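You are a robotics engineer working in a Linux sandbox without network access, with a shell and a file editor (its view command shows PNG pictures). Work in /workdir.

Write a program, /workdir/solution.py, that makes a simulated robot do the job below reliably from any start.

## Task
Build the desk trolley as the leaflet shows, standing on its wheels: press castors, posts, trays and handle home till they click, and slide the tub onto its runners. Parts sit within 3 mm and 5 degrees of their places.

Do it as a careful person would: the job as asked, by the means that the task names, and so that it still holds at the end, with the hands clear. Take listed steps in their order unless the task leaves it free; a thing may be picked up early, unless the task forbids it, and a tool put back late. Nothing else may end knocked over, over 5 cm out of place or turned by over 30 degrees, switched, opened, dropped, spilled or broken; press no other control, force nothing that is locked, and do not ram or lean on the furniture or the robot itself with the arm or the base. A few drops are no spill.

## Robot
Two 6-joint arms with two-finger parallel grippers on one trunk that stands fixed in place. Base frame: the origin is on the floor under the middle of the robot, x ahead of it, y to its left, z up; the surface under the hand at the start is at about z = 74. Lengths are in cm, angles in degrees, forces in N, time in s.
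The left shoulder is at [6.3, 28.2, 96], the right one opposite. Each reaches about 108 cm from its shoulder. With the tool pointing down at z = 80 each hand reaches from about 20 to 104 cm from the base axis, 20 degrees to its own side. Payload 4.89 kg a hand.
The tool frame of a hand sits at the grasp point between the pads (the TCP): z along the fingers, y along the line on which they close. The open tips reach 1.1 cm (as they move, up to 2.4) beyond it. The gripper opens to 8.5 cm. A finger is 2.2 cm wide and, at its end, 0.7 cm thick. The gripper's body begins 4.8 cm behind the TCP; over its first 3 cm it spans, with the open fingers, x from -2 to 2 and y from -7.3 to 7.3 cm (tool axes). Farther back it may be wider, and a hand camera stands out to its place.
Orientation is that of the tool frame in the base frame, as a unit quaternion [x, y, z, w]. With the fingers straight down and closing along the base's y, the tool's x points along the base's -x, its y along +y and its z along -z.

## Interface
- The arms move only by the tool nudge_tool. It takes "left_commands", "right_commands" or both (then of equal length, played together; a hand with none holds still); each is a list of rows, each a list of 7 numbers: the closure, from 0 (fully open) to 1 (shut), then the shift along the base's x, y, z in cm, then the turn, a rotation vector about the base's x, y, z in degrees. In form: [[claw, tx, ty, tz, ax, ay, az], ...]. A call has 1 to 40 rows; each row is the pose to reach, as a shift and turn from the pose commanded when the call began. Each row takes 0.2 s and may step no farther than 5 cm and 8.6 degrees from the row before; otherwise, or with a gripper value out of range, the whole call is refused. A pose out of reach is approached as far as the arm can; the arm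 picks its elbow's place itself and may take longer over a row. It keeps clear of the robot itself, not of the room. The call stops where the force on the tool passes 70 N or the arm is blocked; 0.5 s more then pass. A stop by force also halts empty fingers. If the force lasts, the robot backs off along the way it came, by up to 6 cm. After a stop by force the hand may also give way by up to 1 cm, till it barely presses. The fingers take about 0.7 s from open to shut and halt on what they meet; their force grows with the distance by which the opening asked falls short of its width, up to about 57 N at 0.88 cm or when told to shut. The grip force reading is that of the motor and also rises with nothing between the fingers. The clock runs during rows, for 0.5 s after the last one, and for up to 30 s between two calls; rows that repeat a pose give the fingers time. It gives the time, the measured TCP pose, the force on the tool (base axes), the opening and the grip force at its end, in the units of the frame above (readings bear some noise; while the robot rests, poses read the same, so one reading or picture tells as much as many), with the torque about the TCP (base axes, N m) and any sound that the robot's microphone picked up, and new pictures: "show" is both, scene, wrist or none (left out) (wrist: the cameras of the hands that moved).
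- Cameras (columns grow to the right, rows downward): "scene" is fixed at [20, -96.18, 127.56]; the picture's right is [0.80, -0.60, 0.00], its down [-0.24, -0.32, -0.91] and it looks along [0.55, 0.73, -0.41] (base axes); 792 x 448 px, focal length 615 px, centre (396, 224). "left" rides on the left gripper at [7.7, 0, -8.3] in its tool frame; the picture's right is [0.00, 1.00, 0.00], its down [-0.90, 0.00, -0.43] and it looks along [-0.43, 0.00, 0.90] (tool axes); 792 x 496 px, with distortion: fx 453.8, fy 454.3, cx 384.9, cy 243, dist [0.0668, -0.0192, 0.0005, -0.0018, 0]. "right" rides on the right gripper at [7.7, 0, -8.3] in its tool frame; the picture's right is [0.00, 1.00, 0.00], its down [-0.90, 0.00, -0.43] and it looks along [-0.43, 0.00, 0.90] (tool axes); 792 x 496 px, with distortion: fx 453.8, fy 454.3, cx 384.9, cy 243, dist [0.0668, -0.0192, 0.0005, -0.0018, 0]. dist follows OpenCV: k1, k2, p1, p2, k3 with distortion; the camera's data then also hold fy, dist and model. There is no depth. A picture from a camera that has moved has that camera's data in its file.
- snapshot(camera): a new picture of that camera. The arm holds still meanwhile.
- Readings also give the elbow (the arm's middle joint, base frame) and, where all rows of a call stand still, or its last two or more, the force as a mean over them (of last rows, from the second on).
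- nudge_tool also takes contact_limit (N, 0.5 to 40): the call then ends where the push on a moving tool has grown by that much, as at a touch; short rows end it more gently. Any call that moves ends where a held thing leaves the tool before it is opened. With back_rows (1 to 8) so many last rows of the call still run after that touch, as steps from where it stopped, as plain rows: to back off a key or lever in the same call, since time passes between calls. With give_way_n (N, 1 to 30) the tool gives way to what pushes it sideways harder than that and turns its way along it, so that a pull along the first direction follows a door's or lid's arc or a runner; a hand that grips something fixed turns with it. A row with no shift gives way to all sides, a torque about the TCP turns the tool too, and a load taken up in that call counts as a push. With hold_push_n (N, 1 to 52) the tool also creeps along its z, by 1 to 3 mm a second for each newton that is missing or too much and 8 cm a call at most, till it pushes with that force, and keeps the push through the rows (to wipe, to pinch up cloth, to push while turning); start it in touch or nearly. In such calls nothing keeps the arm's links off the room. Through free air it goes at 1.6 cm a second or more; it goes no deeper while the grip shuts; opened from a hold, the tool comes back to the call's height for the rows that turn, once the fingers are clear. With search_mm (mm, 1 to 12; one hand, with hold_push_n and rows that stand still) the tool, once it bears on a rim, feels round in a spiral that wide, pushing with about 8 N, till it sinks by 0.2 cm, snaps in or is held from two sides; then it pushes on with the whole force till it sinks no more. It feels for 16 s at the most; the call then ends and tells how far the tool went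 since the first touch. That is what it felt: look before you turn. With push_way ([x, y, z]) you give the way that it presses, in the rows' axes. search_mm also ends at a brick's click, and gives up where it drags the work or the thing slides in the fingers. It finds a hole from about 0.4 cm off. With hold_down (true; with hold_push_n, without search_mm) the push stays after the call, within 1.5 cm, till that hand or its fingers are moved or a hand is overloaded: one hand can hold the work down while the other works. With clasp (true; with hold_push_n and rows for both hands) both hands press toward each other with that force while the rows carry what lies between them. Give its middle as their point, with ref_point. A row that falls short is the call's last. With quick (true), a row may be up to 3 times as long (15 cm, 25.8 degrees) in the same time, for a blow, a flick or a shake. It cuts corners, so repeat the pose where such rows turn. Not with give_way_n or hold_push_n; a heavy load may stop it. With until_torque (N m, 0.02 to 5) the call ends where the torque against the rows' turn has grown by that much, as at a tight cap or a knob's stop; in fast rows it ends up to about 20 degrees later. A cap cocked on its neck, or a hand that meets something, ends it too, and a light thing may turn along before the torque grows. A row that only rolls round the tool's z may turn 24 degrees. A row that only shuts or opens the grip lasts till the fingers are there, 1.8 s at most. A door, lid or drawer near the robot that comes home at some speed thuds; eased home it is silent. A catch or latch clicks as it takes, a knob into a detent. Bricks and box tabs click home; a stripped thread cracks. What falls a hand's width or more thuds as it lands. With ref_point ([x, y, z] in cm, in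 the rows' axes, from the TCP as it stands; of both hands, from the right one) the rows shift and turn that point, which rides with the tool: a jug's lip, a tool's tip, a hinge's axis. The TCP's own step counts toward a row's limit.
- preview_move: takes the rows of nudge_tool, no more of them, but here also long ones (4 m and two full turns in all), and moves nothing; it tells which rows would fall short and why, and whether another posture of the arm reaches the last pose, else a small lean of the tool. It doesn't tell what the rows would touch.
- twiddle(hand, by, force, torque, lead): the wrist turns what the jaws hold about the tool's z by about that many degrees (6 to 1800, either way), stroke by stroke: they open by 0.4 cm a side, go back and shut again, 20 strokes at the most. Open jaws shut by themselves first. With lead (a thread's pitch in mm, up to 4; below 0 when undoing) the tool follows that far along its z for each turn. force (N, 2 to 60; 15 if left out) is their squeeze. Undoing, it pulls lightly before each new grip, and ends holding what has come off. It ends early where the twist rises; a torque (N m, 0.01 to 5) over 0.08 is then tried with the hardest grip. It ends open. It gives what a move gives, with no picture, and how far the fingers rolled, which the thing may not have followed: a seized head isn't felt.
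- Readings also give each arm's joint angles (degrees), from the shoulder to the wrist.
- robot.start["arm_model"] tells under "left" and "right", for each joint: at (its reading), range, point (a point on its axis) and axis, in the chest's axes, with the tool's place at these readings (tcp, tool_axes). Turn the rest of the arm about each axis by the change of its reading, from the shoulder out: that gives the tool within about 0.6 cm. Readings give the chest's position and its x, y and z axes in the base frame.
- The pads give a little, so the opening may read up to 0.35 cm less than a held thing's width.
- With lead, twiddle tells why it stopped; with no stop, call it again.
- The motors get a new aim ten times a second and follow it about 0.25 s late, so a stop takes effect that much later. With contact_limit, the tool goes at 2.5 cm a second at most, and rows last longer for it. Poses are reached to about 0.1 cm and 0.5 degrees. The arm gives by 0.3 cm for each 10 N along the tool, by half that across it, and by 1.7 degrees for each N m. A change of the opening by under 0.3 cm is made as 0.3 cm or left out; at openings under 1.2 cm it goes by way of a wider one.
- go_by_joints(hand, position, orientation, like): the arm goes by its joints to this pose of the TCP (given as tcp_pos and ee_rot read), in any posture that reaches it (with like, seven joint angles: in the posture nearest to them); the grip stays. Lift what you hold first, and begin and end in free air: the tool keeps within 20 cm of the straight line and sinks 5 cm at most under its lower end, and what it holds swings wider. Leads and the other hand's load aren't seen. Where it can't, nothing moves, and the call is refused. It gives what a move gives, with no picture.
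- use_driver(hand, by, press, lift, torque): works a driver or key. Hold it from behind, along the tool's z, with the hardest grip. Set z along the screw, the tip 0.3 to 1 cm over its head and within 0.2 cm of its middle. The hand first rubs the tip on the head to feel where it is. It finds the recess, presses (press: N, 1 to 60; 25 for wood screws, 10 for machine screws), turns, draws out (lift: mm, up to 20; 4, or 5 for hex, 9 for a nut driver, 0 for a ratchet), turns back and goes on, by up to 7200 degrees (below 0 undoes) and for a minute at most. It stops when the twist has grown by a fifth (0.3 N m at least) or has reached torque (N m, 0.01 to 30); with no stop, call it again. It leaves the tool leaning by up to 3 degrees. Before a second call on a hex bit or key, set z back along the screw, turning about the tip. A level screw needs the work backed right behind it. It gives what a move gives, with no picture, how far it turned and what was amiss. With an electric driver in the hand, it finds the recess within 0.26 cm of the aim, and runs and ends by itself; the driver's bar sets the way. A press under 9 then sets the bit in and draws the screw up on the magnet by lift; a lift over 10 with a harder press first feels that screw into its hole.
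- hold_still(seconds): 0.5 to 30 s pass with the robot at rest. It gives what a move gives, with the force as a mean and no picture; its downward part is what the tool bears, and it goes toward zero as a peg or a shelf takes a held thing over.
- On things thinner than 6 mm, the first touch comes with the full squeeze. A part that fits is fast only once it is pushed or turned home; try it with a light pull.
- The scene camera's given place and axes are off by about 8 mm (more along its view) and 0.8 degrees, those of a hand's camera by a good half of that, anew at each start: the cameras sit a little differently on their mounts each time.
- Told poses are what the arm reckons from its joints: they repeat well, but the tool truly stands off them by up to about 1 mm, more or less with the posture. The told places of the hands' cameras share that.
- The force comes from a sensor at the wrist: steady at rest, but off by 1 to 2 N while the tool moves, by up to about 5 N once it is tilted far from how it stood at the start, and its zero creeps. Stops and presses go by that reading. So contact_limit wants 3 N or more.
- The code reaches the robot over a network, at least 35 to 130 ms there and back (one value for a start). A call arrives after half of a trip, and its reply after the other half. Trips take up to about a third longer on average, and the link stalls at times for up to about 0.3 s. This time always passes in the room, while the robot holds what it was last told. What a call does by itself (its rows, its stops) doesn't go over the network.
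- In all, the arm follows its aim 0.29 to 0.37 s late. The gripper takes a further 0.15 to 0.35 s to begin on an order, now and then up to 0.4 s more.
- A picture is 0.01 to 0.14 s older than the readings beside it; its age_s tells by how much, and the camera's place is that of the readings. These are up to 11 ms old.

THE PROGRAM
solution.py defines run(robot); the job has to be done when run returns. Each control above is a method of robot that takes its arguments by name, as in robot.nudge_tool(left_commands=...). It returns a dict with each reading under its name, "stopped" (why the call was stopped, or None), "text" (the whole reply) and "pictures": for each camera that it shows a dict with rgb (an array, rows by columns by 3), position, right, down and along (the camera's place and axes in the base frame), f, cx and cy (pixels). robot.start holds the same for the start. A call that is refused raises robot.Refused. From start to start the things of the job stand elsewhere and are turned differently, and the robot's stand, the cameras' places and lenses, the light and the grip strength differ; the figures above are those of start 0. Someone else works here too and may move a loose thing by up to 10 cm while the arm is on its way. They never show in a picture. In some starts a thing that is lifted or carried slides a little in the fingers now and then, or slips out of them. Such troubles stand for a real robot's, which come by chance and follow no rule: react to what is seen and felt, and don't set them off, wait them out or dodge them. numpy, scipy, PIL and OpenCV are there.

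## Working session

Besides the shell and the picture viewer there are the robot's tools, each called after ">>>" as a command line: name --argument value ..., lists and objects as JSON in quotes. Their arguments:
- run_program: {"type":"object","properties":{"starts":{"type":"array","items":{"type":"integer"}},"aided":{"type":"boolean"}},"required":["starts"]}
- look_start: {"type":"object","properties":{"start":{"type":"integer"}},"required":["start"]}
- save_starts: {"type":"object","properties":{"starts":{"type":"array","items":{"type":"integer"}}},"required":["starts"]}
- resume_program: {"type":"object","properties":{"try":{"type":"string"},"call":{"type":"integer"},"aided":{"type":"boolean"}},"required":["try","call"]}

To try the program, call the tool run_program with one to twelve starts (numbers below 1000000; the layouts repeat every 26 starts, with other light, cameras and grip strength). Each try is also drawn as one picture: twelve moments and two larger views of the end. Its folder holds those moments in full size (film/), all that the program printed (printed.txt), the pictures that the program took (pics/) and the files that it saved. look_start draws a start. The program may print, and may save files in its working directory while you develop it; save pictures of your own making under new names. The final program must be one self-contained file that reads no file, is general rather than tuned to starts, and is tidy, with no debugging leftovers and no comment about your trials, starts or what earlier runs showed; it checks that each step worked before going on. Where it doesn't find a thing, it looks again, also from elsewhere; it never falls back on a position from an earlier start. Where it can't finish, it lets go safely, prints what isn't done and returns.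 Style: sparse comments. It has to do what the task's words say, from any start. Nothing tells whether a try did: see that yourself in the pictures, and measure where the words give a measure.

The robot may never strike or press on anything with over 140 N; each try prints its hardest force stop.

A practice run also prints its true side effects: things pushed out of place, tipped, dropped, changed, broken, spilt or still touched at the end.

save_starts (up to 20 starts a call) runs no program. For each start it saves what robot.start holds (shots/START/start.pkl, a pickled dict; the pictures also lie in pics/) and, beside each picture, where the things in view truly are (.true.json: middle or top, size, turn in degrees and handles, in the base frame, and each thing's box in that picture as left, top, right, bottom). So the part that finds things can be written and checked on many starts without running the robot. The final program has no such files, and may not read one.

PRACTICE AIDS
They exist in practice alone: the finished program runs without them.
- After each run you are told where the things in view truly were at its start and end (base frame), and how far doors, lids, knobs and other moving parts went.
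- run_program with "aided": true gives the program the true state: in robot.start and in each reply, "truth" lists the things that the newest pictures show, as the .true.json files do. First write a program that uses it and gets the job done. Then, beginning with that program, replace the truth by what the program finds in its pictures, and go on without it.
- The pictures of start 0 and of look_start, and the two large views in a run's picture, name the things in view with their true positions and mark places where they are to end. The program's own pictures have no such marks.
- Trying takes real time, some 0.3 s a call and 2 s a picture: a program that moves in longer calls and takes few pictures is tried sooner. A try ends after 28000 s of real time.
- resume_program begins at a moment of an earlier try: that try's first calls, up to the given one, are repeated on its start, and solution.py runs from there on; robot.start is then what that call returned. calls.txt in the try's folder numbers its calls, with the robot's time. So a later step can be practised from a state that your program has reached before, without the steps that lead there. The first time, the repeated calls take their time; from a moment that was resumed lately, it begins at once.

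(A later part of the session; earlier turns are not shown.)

```bash
cd /workdir && cat src/g_find.py src/h_look.py
```

```text
# ---------------------------------------------------------------- finding things

CELL = 0.4
TRUSTED = 0.4
PLAN = np.moveaxis(np.mgrid[44:128:CELL, -88:66:CELL], 0, -1)


def share(views, P, colours, ignore=(), known=()):
    """For each point: in how many views it has one of the colours, and in how many it can be judged."""
    points = P.reshape(-1, 3).astype(np.float32)
    hits, seen = np.zeros((2, len(points)), np.float32)
    among = lambda kinds: np.isin(np.arange(HIDDEN + 1), kinds)
    for view in views:
        uv = view.project(points)
        inside = np.nonzero(view.within(uv))[0]
        u, v = np.rint(uv[inside]).astype(int).T
        label = view.shown()[v, u]
        for thing in known:
            outline = view.project(thing.corners(0.2))
            lo, hi = outline.min(0), outline.max(0)
            k = np.nonzero(among(thing.colours)[label] & (u > lo[0]) & (u < hi[0]) & (v > lo[1]) & (v < hi[1]))[0]
            if len(k):
                eye, Q = apply(inv(thing.T), view.eye), apply(inv(thing.T), points[inside[k]])
                depth = np.where(among(colours)[label[k]], 3, 1)[:, None]
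                label[k[thing.crate.hides(eye, eye + depth * (Q - eye), 0.2)]] = HIDDEN
        hits[inside] += among(colours)[label]
        seen[inside] += ~among((HIDDEN, *ignore))[label]
    return hits.reshape(P.shape[:-1]), seen.reshape(P.shape[:-1])


def level(height):
    return np.dstack([PLAN, np.full(PLAN.shape[:2], TABLE + height)])


def solidity(views, P, colours, ignore=(), known=()):
    hits, seen = share(views, P, colours, ignore, known)
    return (hits / (seen + 0.4)) ** 2


def open_table(table, leaflet):
    """The cells of the plan where a loose part can be."""
    x, y = np.moveaxis(PLAN, 2, 0)
    free = (x > table.edge + 0.5) & (y > table.sides[0] + 1) & (y < table.sides[1] - 1) & (x < leaflet.T[0, 3] + 20)
    depth, side, _ = np.moveaxis(apply(inv(leaflet.T), level(1)), 2, 0)
    return free & ((depth < -0.5) | (np.abs(side) > leaflet.bounds[1][1]))


def disc(radius):
    n = int(radius / CELL)
    kernel = (np.hypot(*np.mgrid[-n:n + 1, -n:n + 1]) * CELL <= radius).astype(np.float32)
    return kernel / kernel.sum()


def peaks(values, least, spacing, most):
    values, found = values.copy(), []
    while len(found) < most and values.max() > least:
        found.append(PLAN[np.unravel_index(values.argmax(), values.shape)])
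        values[np.linalg.norm(PLAN - found[-1], axis=2) < spacing] = 0
    return found


def beyond(size, yaw):
    """For the cells round a turned rectangle: how far outside it they lie."""
    n = int((np.hypot(*size) / 2 + 2.5) / CELL)
    grid = np.moveaxis(np.mgrid[-n:n + 1, -n:n + 1], 0, -1) * CELL
    return (np.abs(grid @ turn(Z, yaw)[:2, :2]) - np.array(size) / 2).max(2)


def find_rectangles(views, size, height, colours, most, known=(), ignore=(BLACK,)):
    """Poses on the table at which a rectangle of that colour stands out from what is around it."""
    hits, seen = share(views, level(height), colours, ignore, known)
    grey = share(views, level(height), (GREY,), known=known)[0]
    inside, around = (2 * hits - seen) / (seen + 0.1), (seen - 2 * (hits + grey)) / (seen + 0.1)
    yaws, scores = np.arange(0, 180, 5), []
    for yaw in yaws:
        out = beyond(size, yaw)
        kernels = [k.astype(np.float32) / k.sum() for k in ((out < 0) & (out > -3.5), (out > 0.3) & (out < 2))]
        scores.append(cv2.filter2D(inside, -1, kernels[0]) + cv2.filter2D(around, -1, kernels[1]))
    best, way = np.max(scores, 0), np.argmax(scores, 0)
    return [flat(*xy, TABLE, yaws[way[tuple(np.rint((xy - PLAN[0, 0]) / CELL).astype(int))]])
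            for xy in peaks(best, 0.75, min(size), most)]


@functools.lru_cache(4096)
def depth_along(shape, up):
    return shape.bounds(across(up).T)[0][2]


def lowest(shape, R):
    return depth_along(shape, tuple(R[2].round(3)))


def resting(shape, T, height=0.0):
    return pose(T[:3, :3], (*T[:2, 3], TABLE + height - lowest(shape, T[:3, :3])))


def best_views(views, thing, most, others=()):
    """The views that show most of the thing, and largest."""
    P = apply(thing.T, thing.core)
    worth = [view.sees(P, others).mean() ** 2 / np.linalg.norm(view.eye - thing.middle) for view in views]
    return [views[k] for k in np.argsort(worth)[::-1][:most] if worth[k] > 0.1 * max(worth)]


def best_fit(views, thing, poses, spread, others=(), most=3):
    """Fits the thing from each of the poses, and gives the fit that agrees best with the views."""
    thing = Thing(thing.name, thing.shape, poses[0], thing.colours)
    views = best_views(views, thing, most, others)
    pivot = (thing.bounds[0] + thing.bounds[1]) / 2
    fits = [Fit(thing.shape, T, spread, thing.colours, pivot=pivot) for T in poses]
    return max((adjust(views, [fit], COARSE, others=others) for fit in fits if views), key=lambda fit: fit.score,
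               default=fits[0])


def bodies(things, but=None):
    """What may hide a thing from a camera."""
    return [thing.body for thing in things if thing is not but and thing.name not in ("table", "leaflet")]


def presence(views, thing, others=()):
    """The share of the thing that has its colour in the views."""
    P = apply(thing.T, thing.core)
    hits = seen = 0
    for view in views:
        u, v = np.rint(view.project(P[view.sees(P, others)])).astype(int).T
        hits, seen = hits + np.isin(view.label[v, u], thing.colours).sum(), seen + len(u)
    return hits / (seen + 0.5)


def confirm(views, thing, spread, others=(), plan=COARSE):
    """Fits the thing from where it is thought to be; tells whether it is there."""
    views, before = best_views(views, thing, 4, others), thing.T
    if views:
        fit_from = lambda T, plan: adjust(views, [Fit(thing.shape, T, spread, thing.colours, pivot=np.mean(thing.bounds, 0))],
                                          plan, others=others)
        fit = fit_from(before, plan)
        if 0.2 < fit.score < 0.68:
            fit = max([fit] + [fit_from(shifted(fit.T, 0.3 * way), FINE) for way in (X, Y, -X, -Y)], key=lambda fit: fit.score)
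        thing.T = fit.T
        if fit.score > TRUSTED and presence(views, thing, others) > 0.65:
            return True
    thing.T = before
    return False


def search(views, thing, points, xy, radius, rotations, heights, most, known):
    """Resting poses near xy that put the thing's points where the views have its colour."""
    size, middle = 0.3, points.mean(0)
    half = radius + np.linalg.norm(points - middle, axis=1).max() + 2 * size
    corner = np.array([xy[0] - half, xy[1] - half, TABLE])
    turned = (points - middle) @ rotations.transpose(0, 2, 1)
    lift = np.array([-lowest(thing.shape, R) + R[2] @ middle for R in rotations])
    turned[:, :, 2] += lift[:, None]
    count = np.ceil(np.array([2 * half, 2 * half, turned[:, :, 2].max() + max(heights)]) / size).astype(int) + 2
    voxels = corner + size * np.moveaxis(np.indices(count), 0, -1)
    views = sorted(views, key=lambda view: -view.sees(voxels[::9, ::9, 4].reshape(-1, 3)).mean())[:7]
    solid = gaussian_filter(solidity(views, voxels, thing.colours, (), known), 0.8).ravel()
    steps = np.arange(-int(radius / size), int(radius / size) + 1, 1 + (radius > 2))
    shifts = np.array(list(itertools.product(steps, steps, np.rint(np.array(heights) / size).astype(int))))
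    strides = np.array([count[1] * count[2], count[2], 1])
    found = []
    for R, up, cells in zip(rotations, lift, np.rint((turned + (half, half, 0)) / size).astype(int) @ strides):
        scores = solid[cells + (shifts @ strides)[:, None]].sum(1)
        found.append((scores.max(), pose(R, (*xy, TABLE + up) + size * shifts[scores.argmax()] - R @ middle)))
    chosen = []
    for _, T in sorted(found, key=lambda pair: -pair[0])[:150]:
        if len(chosen) < most and all(apart(T, other)[1] > 28 for other in chosen):
            chosen.append(T)
    return chosen


LYING = [0.6, 0.6, 0.02, 0.05, 0.05, 4]
UPRIGHT = [0.4, 0.4, 0.02, 0.05, 0.05, 0.01]
LOOSE = [0.6, 0.6, 0.4, 8, 8, 8]
UPSIDE_DOWN = pose(turn(X, 180))


def find_table(views):
    """The table top as far as it is blue, and the leaflet that stands on it."""
    hits, seen = share(views, level(0), (BLUE,), (BLACK,))
    blue = cv2.morphologyEx((hits > 0.6 * seen).astype(np.uint8), cv2.MORPH_OPEN, np.ones((5, 5), np.uint8)) > 0
    if blue.sum() * CELL ** 2 < 1000:
        raise Trouble("the table is not in view")
    edge = np.median(PLAN[blue.argmax(0), 0, 0][blue.any(0)]) - CELL / 2
    right, left = np.percentile(PLAN[blue][:, 1], (0.3, 99.7))
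    table = Thing("table", Shape().box((edge, right - 60, TABLE - 8), (edge + 90, left + 60, TABLE), 0), np.eye(4), ())
    table.edge, table.sides = edge, (right, left)
    covered = (hits <= 0.15 * seen).astype(np.float32)
    inside = (PLAN[..., 0] > edge + 20) & (PLAN[..., 1] > right + 20) & (PLAN[..., 1] < left - 20)
    feet = [(PLAN[-1, 0, 0], 0.0, 0.0)]
    for yaw in range(-24, 25, 2):
        kernel = (beyond((12, 40), yaw) < 0).astype(np.float32)
        full = cv2.filter2D(covered, -1, kernel / kernel.sum(), borderType=cv2.BORDER_REPLICATE)
        spots = PLAN[inside & (full > 0.985)]
        if len(spots):
            feet.append((*spots[spots[:, 0] < spots[:, 0].min() + 0.5].mean(0), yaw))
    x, y, yaw = min(feet)
    T = flat(x, y, TABLE, yaw) @ pose(turn(Y, 28), -6 * X)
    return [table, Thing("leaflet", Shape().box((0, -23, -1), (14, 23, 33), 0), T, (GREY, CREAM, BLACK))]


def tray_poses(tray, T):
    ends = [T, T @ flat(0, 0, 0, 180)][:1 + (tray.name == "top")]
    return [resting(tray.shape, T @ side) for T in ends for side in (np.eye(4), UPSIDE_DOWN)]


def find_trays(views, trays, known=(), most_views=3):
    """Gives each tray the outline that it fits best."""
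    spots = find_rectangles(views, (20.9, 13.9), 2.2, (CREAM,), len(trays) + 1, known)
    others = bodies(known)
    fits = [[best_fit(views, tray, tray_poses(tray, T), LYING, others, most_views) for T in spots] for tray in trays]
    for choice in sorted(itertools.permutations(range(len(spots)), len(trays)),
                         key=lambda choice: -sum(row[k].score for row, k in zip(fits, choice)))[:1]:
        return [row[k] for row, k in zip(fits, choice)]
    return []


def find_tub(views, tub, known):
    fits = [best_fit(views, tub, [resting(tub.shape, T @ flat(0, 0, 0, yaw) @ side) for yaw in (0, 90)
                                  for side in (np.eye(4), UPSIDE_DOWN)], LYING, bodies(known))
            for T in find_rectangles(views, (12.6, 12.6), 3.5, (CREAM,), 2, known)]
    return max(fits, key=lambda fit: fit.score, default=None)


BLOCKS = ((20.0, 10.4, 1.8), (11.5, 11.1, 1.6), (15.5, 5.0, 1.8))


def find_block(views, size, known):
    """One of the wooden holders that the small parts came in, as a list."""
    x, y, z = size
    for T in find_rectangles(views, (x, y), z, (WOOD,), 1, known, (BLACK, CREAM)):
        block = Thing("holder", Shape().box((-x / 2, -y / 2, 0), (x / 2, y / 2, z)), T, (WOOD,))
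        block.T = best_fit(views, block, [T, T @ flat(0, 0, 0, 90)][:1 + (x < 1.3 * y)], LYING, bodies(known), 5).T
        block.size = size
        return [block]
    return []


def find_racked_posts(views, rack, known):
    holes = [apply(rack.T, (x, y, BLOCKS[0][2])) for x in (-7.5, -2.5, 2.5, 7.5) for y in (-2.7, 2.7)]
    posts = [Thing("post", post_shape(), pose(None, hole)) for hole in holes]
    posts = [post for post in posts if presence(views, post, bodies(known)) > 0.6]
    return [post for post in posts if confirm(views, post, UPRIGHT, bodies(known + posts, post))]


def spun(axes, step):
    return np.array([turn(Z, yaw) @ R for yaw in range(0, 360, step) for R in axes])


HALF_HANDLE = np.array([(0, 5.7, -0.7), (0, 5.7, 0.2), *LEG, (2.37, 2.8, 4.71), (2.37, 0.9, 4.71)])
SEARCHES = {
    "handle": (np.vstack([HALF_HANDLE, HALF_HANDLE @ MIRROR]),
               spun([turn(X, roll) @ turn(Y, tilt) for tilt in range(-135, 91, 15) for roll in (-14, 0, 14)], 10)),
    "post": (np.arange(-0.7, 8.3, 0.8)[:, None] * Z, spun([turn(Y, tilt) for tilt in (0, 70, 90, 110)], 10)),
    "castor": (np.array([AXLE + side * Y + turn(Y, a) @ (1.2 * X) for side in (-1.1, 1.1) for a in range(0, 360, 45)]
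                        + [z * Z for z in (-0.9, -0.6, -0.3, 0, 0.3, 0.7)] * 2),
               spun([turn(Y, 52.3), turn(Y, -85)] + [turn(X, tilt) for tilt in (-90, -66, 66, 90)], 15))}


def fit_loose(views, thing, xy, radius, known):
    """The pose of a small part that lies near xy, on the table or on something low."""
    points, rotations = SEARCHES[thing.name]
    poses = search(views, thing, points, xy, radius, rotations, (0, 0.9, 1.7, 2.6), 5, known)
    return best_fit(views, thing, poses, LOOSE, bodies(known), 4)


def find_slender(views, thing, known, free):
    """The handle, or a post that lies about."""
    solid = free * np.maximum.reduce([solidity(views, level(z), (CREAM,), (), known) for z in (0.9, 2.2, 3.6, 6.3)])
    fits = []
    for xy in peaks(cv2.filter2D((solid > 0.4) * solid, -1, disc(6)), 0.015, 8, 3):
        fits.append(fit_loose(views, thing, xy, 3.6, known))
        if fits[-1].score > 0.55:
            break
    return max(fits, key=lambda fit: fit.score, default=None)


def find_castors(views, known, free, most):
    solid = [solidity(views, level(z), (BLACK,), (GREY,), known) for z in (1.6, 3.3, 4.3)]
    solid = free * np.maximum.reduce([cv2.filter2D(k, -1, disc(1.3)) for k in solid])
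    found = []
    for xy in peaks(solid, 0.2, 2.6, most + 3):
        if len(found) < most and all(math.dist(xy, apply(other.T, AXLE)[:2]) > 2.2 for other in found):
            castor = Thing("castor", castor_shape(), colours=(BLACK, GREY))
            fit = fit_loose(views, castor, xy, 1.3, known)
            castor.T = fit.T
            if fit.score > 0.4 and all(math.dist(apply(fit.T, AXLE), apply(other.T, AXLE)) > 2.3 for other in found):
                found.append(castor)
    return found
# ---------------------------------------------------------------- taking stock

KIT = {"castor": 4, "post": 8, "shelf": 1, "top": 1, "handle": 1, "tub": 1}
SHAPES = {"castor": castor_shape(), "post": post_shape(), "shelf": tray_shape("shelf"), "top": tray_shape("top"),
          "handle": handle_shape(), "tub": tub_shape()}
SWIVEL = Shape().rod(0 * Z, (WHEELS_HIGH - STUB - 0.1) * Z, 2.4, 0, (0, 0))
STANDING = [0.5, 0.5, 0.08, 0.1, 0.1, 2]


def new_part(name, T=None):
    return Thing(name, SHAPES[name], T, (BLACK, GREY) if name == "castor" else (CREAM,))


class Looker(Mover):
    """Keeps track of the loose parts, and of the trolley, whose axes are those of its base."""

    def __init__(self, robot):
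        super().__init__(robot)
        self.trolley = Thing("base", tray_shape("base"))
        self.wanted = dict(KIT)
        self.table = self.leaflet = None
        self.holders, self.wheel_seats = [], []

    def parts(self, *names):
        return [thing for thing in self.things if thing.name in (names or KIT)]

    @property
    def upright(self):
        return self.trolley.T[2, 2] > 0

    def levelled(self, T):
        """The trolley's pose as it must be on the table: on its wheels, or on its rim."""
        level = flat(*T[:2, 3], TABLE + WHEELS_HIGH, heading(T[:3, 0]))
        return level if T[2, 2] > 0 else shifted(level, (RIM - WHEELS_HIGH) * Z) @ UPSIDE_DOWN

    def sweep(self, scatter=0.0):
        """Pictures of the whole table from above."""
        views = []
        for arm, ys in ((self.right, (-8, -32, -56)), (self.left, (-6, 14, 34))):
            self.park(self.other(arm))
            self.spread(arm, OPEN)
            for x, y, pitch in [(70, y, 4) for y in ys] + [(97, y, 24) for y in ys[::-1]]:
                point = (x, y, TABLE) + scatter * self.random.uniform(-1, 1, 3)
                poses = [self.drawn_in(arm, sighting(point, distance, 0.5 * arm.bearing(point), pitch))
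                         for distance in (44, 49, 54)]
                free = self.clearance(arm, poses) > 1.5
                if free.any():
                    self.travel(arm, poses[int(free.argmax())])
                    views.append(self.look(arm))
        return views

    def circle(self, arm, point):
        """Pictures of one spot from many sides, with the hand rolled both ways."""
        views = []
        for distance, yaw, pitch, roll in ((30, 0, 15, 0), (29, 0, 20, 85), (27, 40, 42, 0), (23, 0, 40, 0),
                                           (27, -40, 42, 0), (29, 0, 20, -85), (25, 0, 0, 0)):
            poses = [sighting(point, distance + back, arm.bearing(point) + yaw, pitch + more, roll)
                     for back in (0, 4, 8) for more in (0, 8, 16, 24)]
            free = self.clearance(arm, poses) > 1.5
            if free.any():
                self.travel(arm, poses[int(free.argmax())])
                views.append(self.look(arm))
        return views

    def calibrate(self):
        """Finds how the hand cameras sit on their mounts, from pictures of the trays."""
        room = Thing("room", Shape().box((45, -95, 60), (130, 70, 86), 0).box((90, -50, 60), (130, 35, 90), 0)
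                     .box((96, -50, 60), (130, 35, 102), 0), np.eye(4))
        self.things = [room]
        trays = [self.trolley, new_part("shelf"), new_part("top")]
        for scatter in (0, 4, 4):
            wide = self.sweep(scatter)
            found = find_trays(wide, trays, most_views=1)
            if found:
                break
        else:
            raise Trouble("the three trays are not in view")
        for tray, fit in zip(trays, found):
            tray.T = fit.T
        room.reshape(Shape().box((45, -95, 60), (130, 70, 85), 0))
        self.things = [room, find_table(wide)[1]]
        close = []
        for arm in (self.left, self.right):
            self.park(self.other(arm))
            close += self.circle(arm, self.trolley.middle)
        self.align_cameras(trays, wide, close)
        self.table, self.leaflet = find_table(wide)
        self.things = [self.table, self.leaflet] + trays
        self.take_stock(wide + close)

    def align_cameras(self, trays, wide, close):
        mounts = [Mount(arm.camera) for arm in self.arms]
        fits = [tray.fit([1, 1, 0.02, 0.05, 0.05, 3]) for tray in trays]
        for fit, tray in zip(fits, trays):
            fit.views = wide + close if tray is self.trolley else best_views(wide, tray, 4)
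        adjust(wide + close, fits, ((30, True), (22, True)) + COARSE + FINE[2:], mounts)
        for fit, tray in zip(fits, trays):
            tray.T = fit.T
        if fits[0].score < TRUSTED:
            raise Trouble("the cameras don't agree on the base")

    def find_trolley(self, views):
        trolley = self.trolley
        trolley.T = self.levelled(trolley.T)
        others = bodies(self.things, trolley)
        if confirm(views, trolley, STANDING, others):
            return
        tiers = 2 - self.wanted["shelf"] - self.wanted["top"]
        sides = [np.eye(4)] * (not self.wanted["castor"]) + [UPSIDE_DOWN] * (self.wanted["post"] == KIT["post"])
        fits = []
        for side in sides:
            height = self.levelled(side)[2, 3] - TABLE + (2.2 + TIER * tiers) * (side[2, 2] > 0)
            for T in find_rectangles(views, (20.9, 13.9), height, (CREAM,), 3, self.parts("shelf", "top", "tub")):
                poses = [self.levelled(T @ flat(0, 0, 0, yaw) @ side) for yaw in (0, 180)]
                poses.sort(key=lambda T: apart(T, trolley.T)[1])
                fits.append(best_fit(views, trolley, poses[:1 + (tiers == 2)], LYING, others))
        fits = [fit for fit in fits if fit.score > TRUSTED]
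        if not fits:
            raise Trouble("the trolley is not in view")
        trolley.T = max(fits, key=lambda fit: fit.score - apart(fit.T, trolley.T)[0] / 100).T

    def take_stock(self, views):
        """Checks the things that are known against the views, and seeks the parts that are missing."""
        for thing in self.holders + self.parts():
            if not confirm(views, thing, LYING, bodies(self.things, thing)):
                self.things.remove(thing)
        self.holders = [thing for thing in self.holders if thing in self.things]
        self.find_trolley(views)
        missing = lambda name: self.wanted[name] - len(self.parts(name))
        known = lambda: self.things[1:]
        trays = [new_part(name) for name in ("shelf", "top") if missing(name)]
        for tray, fit in zip(trays, find_trays(views, trays, known()) if trays else ()):
            self.note(tray.name, fit)
        if missing("tub"):
            self.note("tub", find_tub(views, new_part("tub"), known()))
        for size in BLOCKS:
            if all(holder.size != size for holder in self.holders):
                found = find_block(views, size, known())
                self.holders += found
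                self.things += found
                if found and size == BLOCKS[0]:
                    self.things += find_racked_posts(views, found[0], known())[:max(missing("post"), 0)]
        free = open_table(self.table, self.leaflet)
        for name in ("handle", "post"):
            while missing(name) > 0 and self.note(name, find_slender(views, new_part(name), known(), free)):
                pass
        if missing("castor") > 0:
            wheels = [Thing("wheel", SWIVEL, self.trolley.T @ seat, (BLACK, GREY)) for seat in self.wheel_seats]
            self.things += find_castors(views, known() + wheels, free, missing("castor"))

    def note(self, name, fit):
        if fit and fit.score > TRUSTED:
            self.things.append(new_part(name, fit.T))
            return True

    def watch(self, arm, P, but=None, eyes=(), pitches=(38, 52, 64, 75), distances=(23, 29, 36)):
        """A picture with the points in sight, taken from another side than the eyes."""
        centre = P.mean(0)
        poses = np.array([sighting(centre, distance, arm.bearing(centre) + yaw, pitch)
                          for distance in distances for pitch in pitches for yaw in range(-105, 106, 15)])
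        lenses = (poses @ LENS)[:, :3, 3]
        cost = arm.strain(poses) + np.linalg.norm(lenses - centre, axis=1) / 20
        cost += np.linalg.norm(poses[:, :3, 3] - arm.T[:3, 3], axis=1) / 80
        for eye in eyes:
            cost += 1.5 * (unit(lenses - centre) @ unit(eye - centre)) ** 2
        other = self.other(arm)
        things = self.around(arm, [] if other.grasp else [other])
        screens = [(inv(thing.T), thing) for thing in things if thing is not but and thing is not self.table]
        best = np.inf, None
        for k in np.argsort(cost):
            if cost[k] >= best[0]:
                break
            hidden = np.zeros(len(P), bool)
            for back, thing in screens:
                eye, Q = apply(back, lenses[k]), apply(back, P)
                if thing.crate.hides(eye, Q).any():
                    hidden |= thing.shape.hides(eye, Q)
            if cost[k] + 3 * hidden.mean() < best[0] and self.clearance(arm, poses[[k]], things, care=4)[0] > 3:
                best = cost[k] + 3 * hidden.mean(), poses[k]
        if best[1] is None:
            raise Trouble("there is no free place to look from")
        self.travel(arm, best[1])
        return self.look(arm)

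    def nearer(self, thing):
        return min(self.arms, key=lambda arm: math.dist(arm.shoulder, thing.middle))

    def inspect(self, thing):
        """Finds from close by how a small part lies."""
        arm, views = self.nearer(thing), []
        for pitches in ((10, 25, 40), (45, 58), (45, 58)):
            views.append(self.watch(arm, apply(thing.T, thing.core), thing, [view.eye for view in views], pitches,
                                    (19, 24, 31) if thing.name == "castor" else (23, 29, 36)))
        rest = [other for other in self.things[1:] if other is not thing]
        if thing.name != "castor" and confirm(views, thing, LOOSE, bodies(rest)):
            return
        fit = fit_loose(views, thing, thing.middle[:2], 1.5, rest)
        thing.T = fit.T
        if not confirm(views, thing, LOOSE, bodies(rest), FINE):
            raise Trouble(f"the {thing.name} is not where it was")

    def locate_trolley(self, arm):
        self.trolley.T = self.levelled(self.trolley.T)
        corners = apply(self.trolley.T, CORNERS)
        view = self.watch(arm, corners, self.trolley, pitches=(15, 28, 40), distances=(29, 34, 40))
        if not confirm([view], self.trolley, STANDING, bodies(self.things, self.trolley)):
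            raise Trouble("the trolley is not where it was")
```

```bash
cd /workdir && cat src/i_grasp.py
```

```text
# ---------------------------------------------------------------- taking hold

class Grasp:
    """A tool pose in a part's axes. A castor held by its wheel swings, so it has other such poses later."""

    def __init__(self, T, width, opening, cost=0.0, later=None):
        self.T, self.width, self.opening, self.cost = T, width, opening, cost
        self.swings, self.later = bool(later), later or [(0.0, T)]


def jaws(point, closing, lean, depth, way=-Z):
    """The tool pose that has the point between its pads, depth beyond the TCP."""
    R = frame(way, closing) @ turn(Y, -lean)
    return pose(R, point - depth * R[:, 2])


def fan(point, closing, leans, depths, width, opening, cost=0.0, way=-Z, fussy=1 / 60):
    """Grasps that share a closing line; the first lean and depth are the best."""
    return [Grasp(jaws(point, side * closing, lean, depth, way), width, opening,
                  cost + fussy * abs(lean - leans[0]) + 0.4 * abs(depth - depths[0]))
            for side in (1, -1) for lean in leans for depth in depths]


def castor_grasps():
    grasps = []
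    for side, depth, opening in itertools.product((Y, -Y), (1.3, 1.8, 2.3), (4.2, 3.4)):
        later = [(abs(lean - 25) / 80, jaws(AXLE, side, lean, depth)) for lean in (25, 10, 40, -10, -25)]
        grasps += [Grasp(jaws(AXLE, side, lean, depth), WHEEL_WIDTH, opening, 0.6 * depth - 0.4 * opening + 0.9, later)
                   for lean in range(0, 360, 12)]
    return grasps + fan(AXLE + 0.05 * X, X, (45, 35, 55, -35, -45, -55), (1.2, 1.7, 2.2), 3.1, 4.6, 1.0, fussy=0)


def post_grasps():
    return [grasp for spin in range(0, 180, 15) for below, cost in ((1.2, 0), (2.6, 0.5))
            for grasp in fan((POST - below) * Z, turn(Z, spin) @ Y, (30, 20, 40, 50, 58), (0, 0.8, 1.6, 2.3), 2.0, 3.6, cost)]


def wall_grasps(point, closing, cost=0.0):
    return fan(np.array(point), closing, (10, -5, 25, -20, 35, -35, 45), (1.7, 2.1, 2.5), WALL, 3.0, cost, fussy=1 / 120)


def tray_grasps():
    long = [((x, k * (WALL_Y - WALL / 2), 1.4), Y, abs(x) / 15) for k in (1, -1) for x in (-5, -2.5, 0, 2.5, 5)]
    short = [((k * (WALL_X - WALL / 2), y, 1.4), X, 1.0) for k in (1, -1) for y in (-1.5, 0, 1.5)]
    return [grasp for spot in long + short for grasp in wall_grasps(*spot)]


def bar_grasps(rolls, leans, places, depths):
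    return [grasp for roll in rolls for y in places
            for grasp in fan(BAR + y * Y, turn(Y, roll) @ X, leans, depths, 1.58, 3.4, abs(y) / 8, turn(Y, roll) @ -Z, 1 / 120)]


def handle_grasps():
    legs = [grasp for side in (np.eye(3), MIRROR)
            for grasp in fan((LEG[1] + LEG[2]) / 2 @ side, Y, range(0, 360, 15), (1.0, 1.7, 2.1, 2.4), 1.6, 3.4, 0.3, fussy=0)]
    return legs + bar_grasps(range(0, 360, 15), (0, 20, -20, 35, -35, 48, -48), (0, 2.5, -2.5), (1.0, 1.7, 2.1, 2.4))


def base_grasps():
    """Over the floor and the rim of a long side, from beside it."""
    return [grasp for k in (1, -1) for x in (0, 2, -2)
            for grasp in fan(np.array([x, k * (WALL_Y - 1.5), RIM / 2]), Z, (0, 12, -12, 24, -24, 36, -36), (1.2, 1.7),
                             2.55, 4.6, abs(x) / 5, -k * Y)]


def touches(point, width, way=-Z):
    """The fingertips a little above a point, ready to press it."""
    return [Grasp(jaws(point - (0.7 + 1.1 * abs(np.sin(np.radians(lean)))) * way, turn(Z, spin) @ Y, lean, fingertip(width), way),
                  width, width, abs(lean) / 25) for spin in range(0, 360, 15) for lean in (0, 8, 16, 25)]


def nudges(way):
    """Tool poses with the open fingertips at the tub's wall, to push it that way."""
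    for lean, side in itertools.product(np.radians((40, 50, 30)), (-X, X)):
        cos, sin = np.cos(lean), np.sin(lean)
        yield jaws(1.4 * Z - TUB_WALL * way - 1.1 * (cos * way + sin * Z), side * way[1], 0, fingertip(4.5), sin * way - cos * Z)


GRASPS = {"castor": castor_grasps(), "post": post_grasps(), "shelf": tray_grasps(), "top": tray_grasps(),
          "handle": handle_grasps(), "base": base_grasps(),
          "tub": [grasp for k in (1, -1) for x in (0, 2, -2) for grasp in wall_grasps((x, k * TUB_WALL, 2.4), Y, abs(x) / 6)]}
BACK = (0, 1.5, 3, 6)


def slant(poses):
    """A cost for tools that don't point down."""
    return (np.degrees(np.arccos(np.clip(-poses[:, 2, 2], -1, 1))) / 60) ** 2


Plan = collections.namedtuple("Plan", "cost arm grasp hold goal")


class Handler(Looker):
    """Takes things up and puts them down."""

    def choose(self, thing, grasps, goals=None, arms=None, extra=(), held=False):
        """The easiest free grasp with which the thing can be set into one of the goals, given as (cost, pose)."""
        @functools.cache
        def tightness(arm, key, width, placing):
            T = np.frombuffer(key).reshape(4, 4)
            poses = [backed(T, by) for by in BACK] + [shifted(T, up * Z) for up in (1.5, 4)]
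            room = self.clearance(arm, poses, self.around(arm, [self.other(arm), thing]) + list(extra), width, 1.0).min()
            if room > 0 and not placing:
                room = min(room, self.clearance(arm, poses[:len(BACK)], [thing], width, 1.0).min())
            return np.inf if room < 0.17 else 2 * max(0.6 - room, 0)

        key = lambda T: (T.round(3) + 0.0).tobytes()
        picks = thing.T @ np.array([grasp.T for grasp in grasps])
        options = []
        for arm in arms or self.arms:
            first = np.array([grasp.cost for grasp in grasps]) + (0 if held else arm.strain(picks) + slant(picks))
            options += [(cost, arm, k) for k, cost in enumerate(first) if cost < 5]
        best = Plan(np.inf, None, None, None, None)
        for cost, arm, k in sorted(options, key=lambda option: option[0]):
            if cost >= best.cost:
                break
            grasp, ends = grasps[k], [(0.0, grasps[k].T, None)]
            if goals:
                ends = [(a + b, hold, j) for a, hold in grasp.later for j, (b, _) in enumerate(goals)]
                tools = np.array([goals[j][1] @ hold for _, hold, j in ends])
                more = np.array([end[0] for end in ends]) + arm.strain(tools) + slant(tools)
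                ends = [(more[n], *ends[n][1:]) for n in np.argsort(more) if cost + more[n] < best.cost]
            if ends and not held:
                cost += tightness(arm, key(picks[k]), grasp.opening, False)
            for more, hold, j in ends:
                if cost + more >= best.cost:
                    break
                total = cost + more + (tightness(arm, key(goals[j][1] @ hold), grasp.opening, True) if goals else 0)
                if total < best.cost:
                    best = Plan(total, arm, grasp, hold, j)
        return best if best.arm else None

    def approach(self, arm, thing, grasp, spread):
        """Brings the open fingers round the thing, after a last look at it."""
        self.spread(arm, grasp.opening)
        self.travel(arm, backed(thing.T @ grasp.T, BACK[-1]))
        if not confirm([self.look(arm)], thing, spread, bodies(self.things, thing)):
            raise Trouble(f"the {thing.name} is not where it was")
        other = self.other(arm)
        if other.load is thing:
            other.hold = inv(other.T) @ thing.T
        T = thing.T @ grasp.T
        if self.clearance(arm, [backed(T, by) for by in BACK], width=grasp.opening, care=1).min() < 0:
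            raise Trouble(f"there is no room for the fingers at the {thing.name}")
        if not (self.settle(arm, backed(T, 4)) and self.slide(arm, T, 0.8, 6) and apart(arm.T, T)[0] < 0.3):
            self.slide(arm, backed(T, BACK[-1]))
            raise Trouble(f"the fingers didn't get to the {thing.name}")

    def seize(self, arm, thing, grasp, spread):
        self.approach(arm, thing, grasp, spread)
        arm.grasp = grasp
        self.spread(arm, 0)
        if abs(arm.width - grasp.width) > 0.2 + 0.06 * grasp.width:
            self.let_go(arm)
            raise Trouble(f"the fingers missed the {thing.name}")

    def take(self, arm, thing, grasp):
        spread = [0.3, 0.3, 0.1, 1, 1, 3] if thing.name == "castor" or self.other(arm).load else [0.4, 0.4, 0.08, 0.3, 0.3, 2]
        self.seize(arm, thing, grasp, spread)
        arm.load, arm.hold, arm.held_width = thing, inv(arm.T) @ thing.T, arm.width
        arm.lay = thing.T[:3, :3]

    def pick(self, arm, thing, grasp):
        self.take(arm, thing, grasp)
        self.shift(arm, 4 * Z, 1.5)

    def let_go(self, arm):
        grasp, arm.grasp, arm.load = arm.grasp, None, None
        self.spread(arm, grasp.opening)
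        ways = [backed(arm.aim, 6), shifted(arm.aim, 6 * Z), shifted(backed(arm.aim, 4), 4 * Z)]
        rooms = [self.clearance(arm, course(arm.side, arm.aim, T, 1.0), width=arm.gap).min() for T in ways]
        self.slide(arm, ways[int(np.argmax(np.array(rooms) + (0.2, 0, 0)))], 2.0)

    def set_down(self, arm, T):
        """Lowers the load to that pose, or till it touches, and lets go."""
        goal = T @ inv(arm.hold)
        self.travel(arm, shifted(goal, 3.5 * Z))
        self.slide(arm, goal, 0.35, 5)
        self.relax(arm)
        self.let_go(arm)

    def put_aside(self, arm, avoid=()):
        """Lays the load on a free spot of the table, the way that it lay before."""
        thing = arm.load
        lay = pose(arm.lay, -arm.lay @ np.mean(thing.bounds, 0))
        spots = [(x, y) for x in self.table.edge + np.arange(9, 34, 3.0) for y in np.arange(-48, 36, 3.0)]
        spots = sorted(spots, key=lambda xy: math.dist(xy, thing.middle[:2]))
        things = self.things[1:] + list(avoid)
        for least in (4.0, 2.5, 1.0):
            goals = []
            for xy, yaw in itertools.product(spots, (0, 45, -45, 90, -90, 180)):
                T = resting(thing.shape, flat(*xy, 0, yaw) @ lay)
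                if room_for(thing, [T], things, 5)[0] > least:
                    goals.append((abs(yaw) / 300 + math.dist(xy, thing.middle[:2]) / 60, T))
                if len(goals) == 60:
                    break
            grasp = Grasp(inv(arm.hold), arm.grasp.width, arm.grasp.opening)
            plan = goals and self.choose(thing, [grasp], goals, [arm], held=True)
            if plan:
                return self.set_down(arm, goals[plan.goal][1])
        raise Trouble(f"there is no free spot for the {thing.name}")

    def hand_over(self, giver, grasps, goals):
        """Passes the load to the other hand, in a grasp that serves one of the goals."""
        taker, thing = self.other(giver), giver.load
        plans = [self.choose(thing, [grasp], goals, [taker], held=True) for grasp in grasps]
        places = np.tile(np.eye(4), (6000, 1, 1))
        places[:, :3, :3] = Rotation.random(len(places), self.random).as_matrix()
        places[:, :3, 3] = self.random.uniform((self.table.edge + 10, -45, 84), (self.table.edge + 22, 30, 112), (len(places), 3))
        gives = places @ inv(giver.hold)
        first = giver.strain(gives) + slant(gives) + (places[:, 2, 3] - TABLE) / 20
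        options = []
        for plan in filter(None, plans):
            takes = places @ plan.grasp.T
            cost = first + plan.cost + taker.strain(takes) + slant(takes)
            options += [(cost[k], k, plan) for k in np.argsort(cost)[:150] if np.isfinite(cost[k])]
        rest = self.around(giver, [taker, thing])
        for _, k, plan in sorted(options, key=lambda option: option[0])[:1500]:
            give, take = [backed(gives[k], by) for by in BACK], [backed(places[k] @ plan.grasp.T, by) for by in BACK]
            if (self.clearance(giver, give, rest).min() > 2.5 and self.clearance(taker, take, rest, 3.4).min() > 2.5
                    and self.clearance(taker, take, giver.things(give[0], 3.4), 3.4).min() > 0.8
                    and self.clearance(giver, give, taker.things(take[0], 3.4), 3.4).min() > 0.8):
                break
        else:
            raise Trouble(f"there is no room to pass the {thing.name} on")
        self.travel(giver, gives[k])
        self.measure(giver)
        self.take(taker, thing, plan.grasp)
        taker.lay = giver.lay
        self.let_go(giver)
        return plan

    def measure(self, arm, spot=None):
        """Finds afresh how the load sits in the hand and, with a spot on it to watch, where the trolley stands."""
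        helper, thing = self.other(arm), arm.load
        P = apply(thing.T, thing.core[::1 + len(thing.core) // 12])
        P = P if spot is None else np.vstack([P, np.tile(spot, (len(P) // 2, 1))])
        self.pause()
        views = [self.look(arm)]
        if helper.grasp:
            views.append(self.look(helper))
        elif spot is not None and thing.name in ("shelf", "top", "handle"):
            for _ in range(2):
                views.append(self.watch(helper, P, thing, [view.eye for view in views[1:]], (64, 75, 84)))
        else:
            views.append(self.watch(helper, P, thing, [views[0].eye]))
        swings = arm.grasp.swings
        if swings:
            thing.T = thing.T @ about_axle(arm.swing)
        pivot = AXLE if swings else apply(inv(arm.hold), 1.2 * Z)
        fits = [thing.fit([0.3, 0.06, 0.3, 1.5, 8 if swings else 4, 1.5], axes=arm.T[:3, :3], pivot=pivot)]
        if spot is not None:
            self.trolley.T = self.levelled(self.trolley.T)
            fits.append(self.trolley.fit(STANDING))
        others = bodies([other for other in self.things if other is not thing and (spot is None or other is not self.trolley)])
        adjust(views, fits, COARSE, unpinned(views[1:]), others)
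        if min(fit.score for fit in fits) < TRUSTED:
            raise Trouble(f"the {thing.name} or the trolley is not where it was")
        for body, fit in zip((thing, self.trolley), fits):
            body.T = fit.T
        if swings:
            arm.swing = np.degrees(np.arctan2(-thing.T[2, 0], thing.T[2, 2]))
            thing.T = thing.T @ about_axle(-arm.swing)
        arm.hold = inv(arm.T) @ thing.T
```

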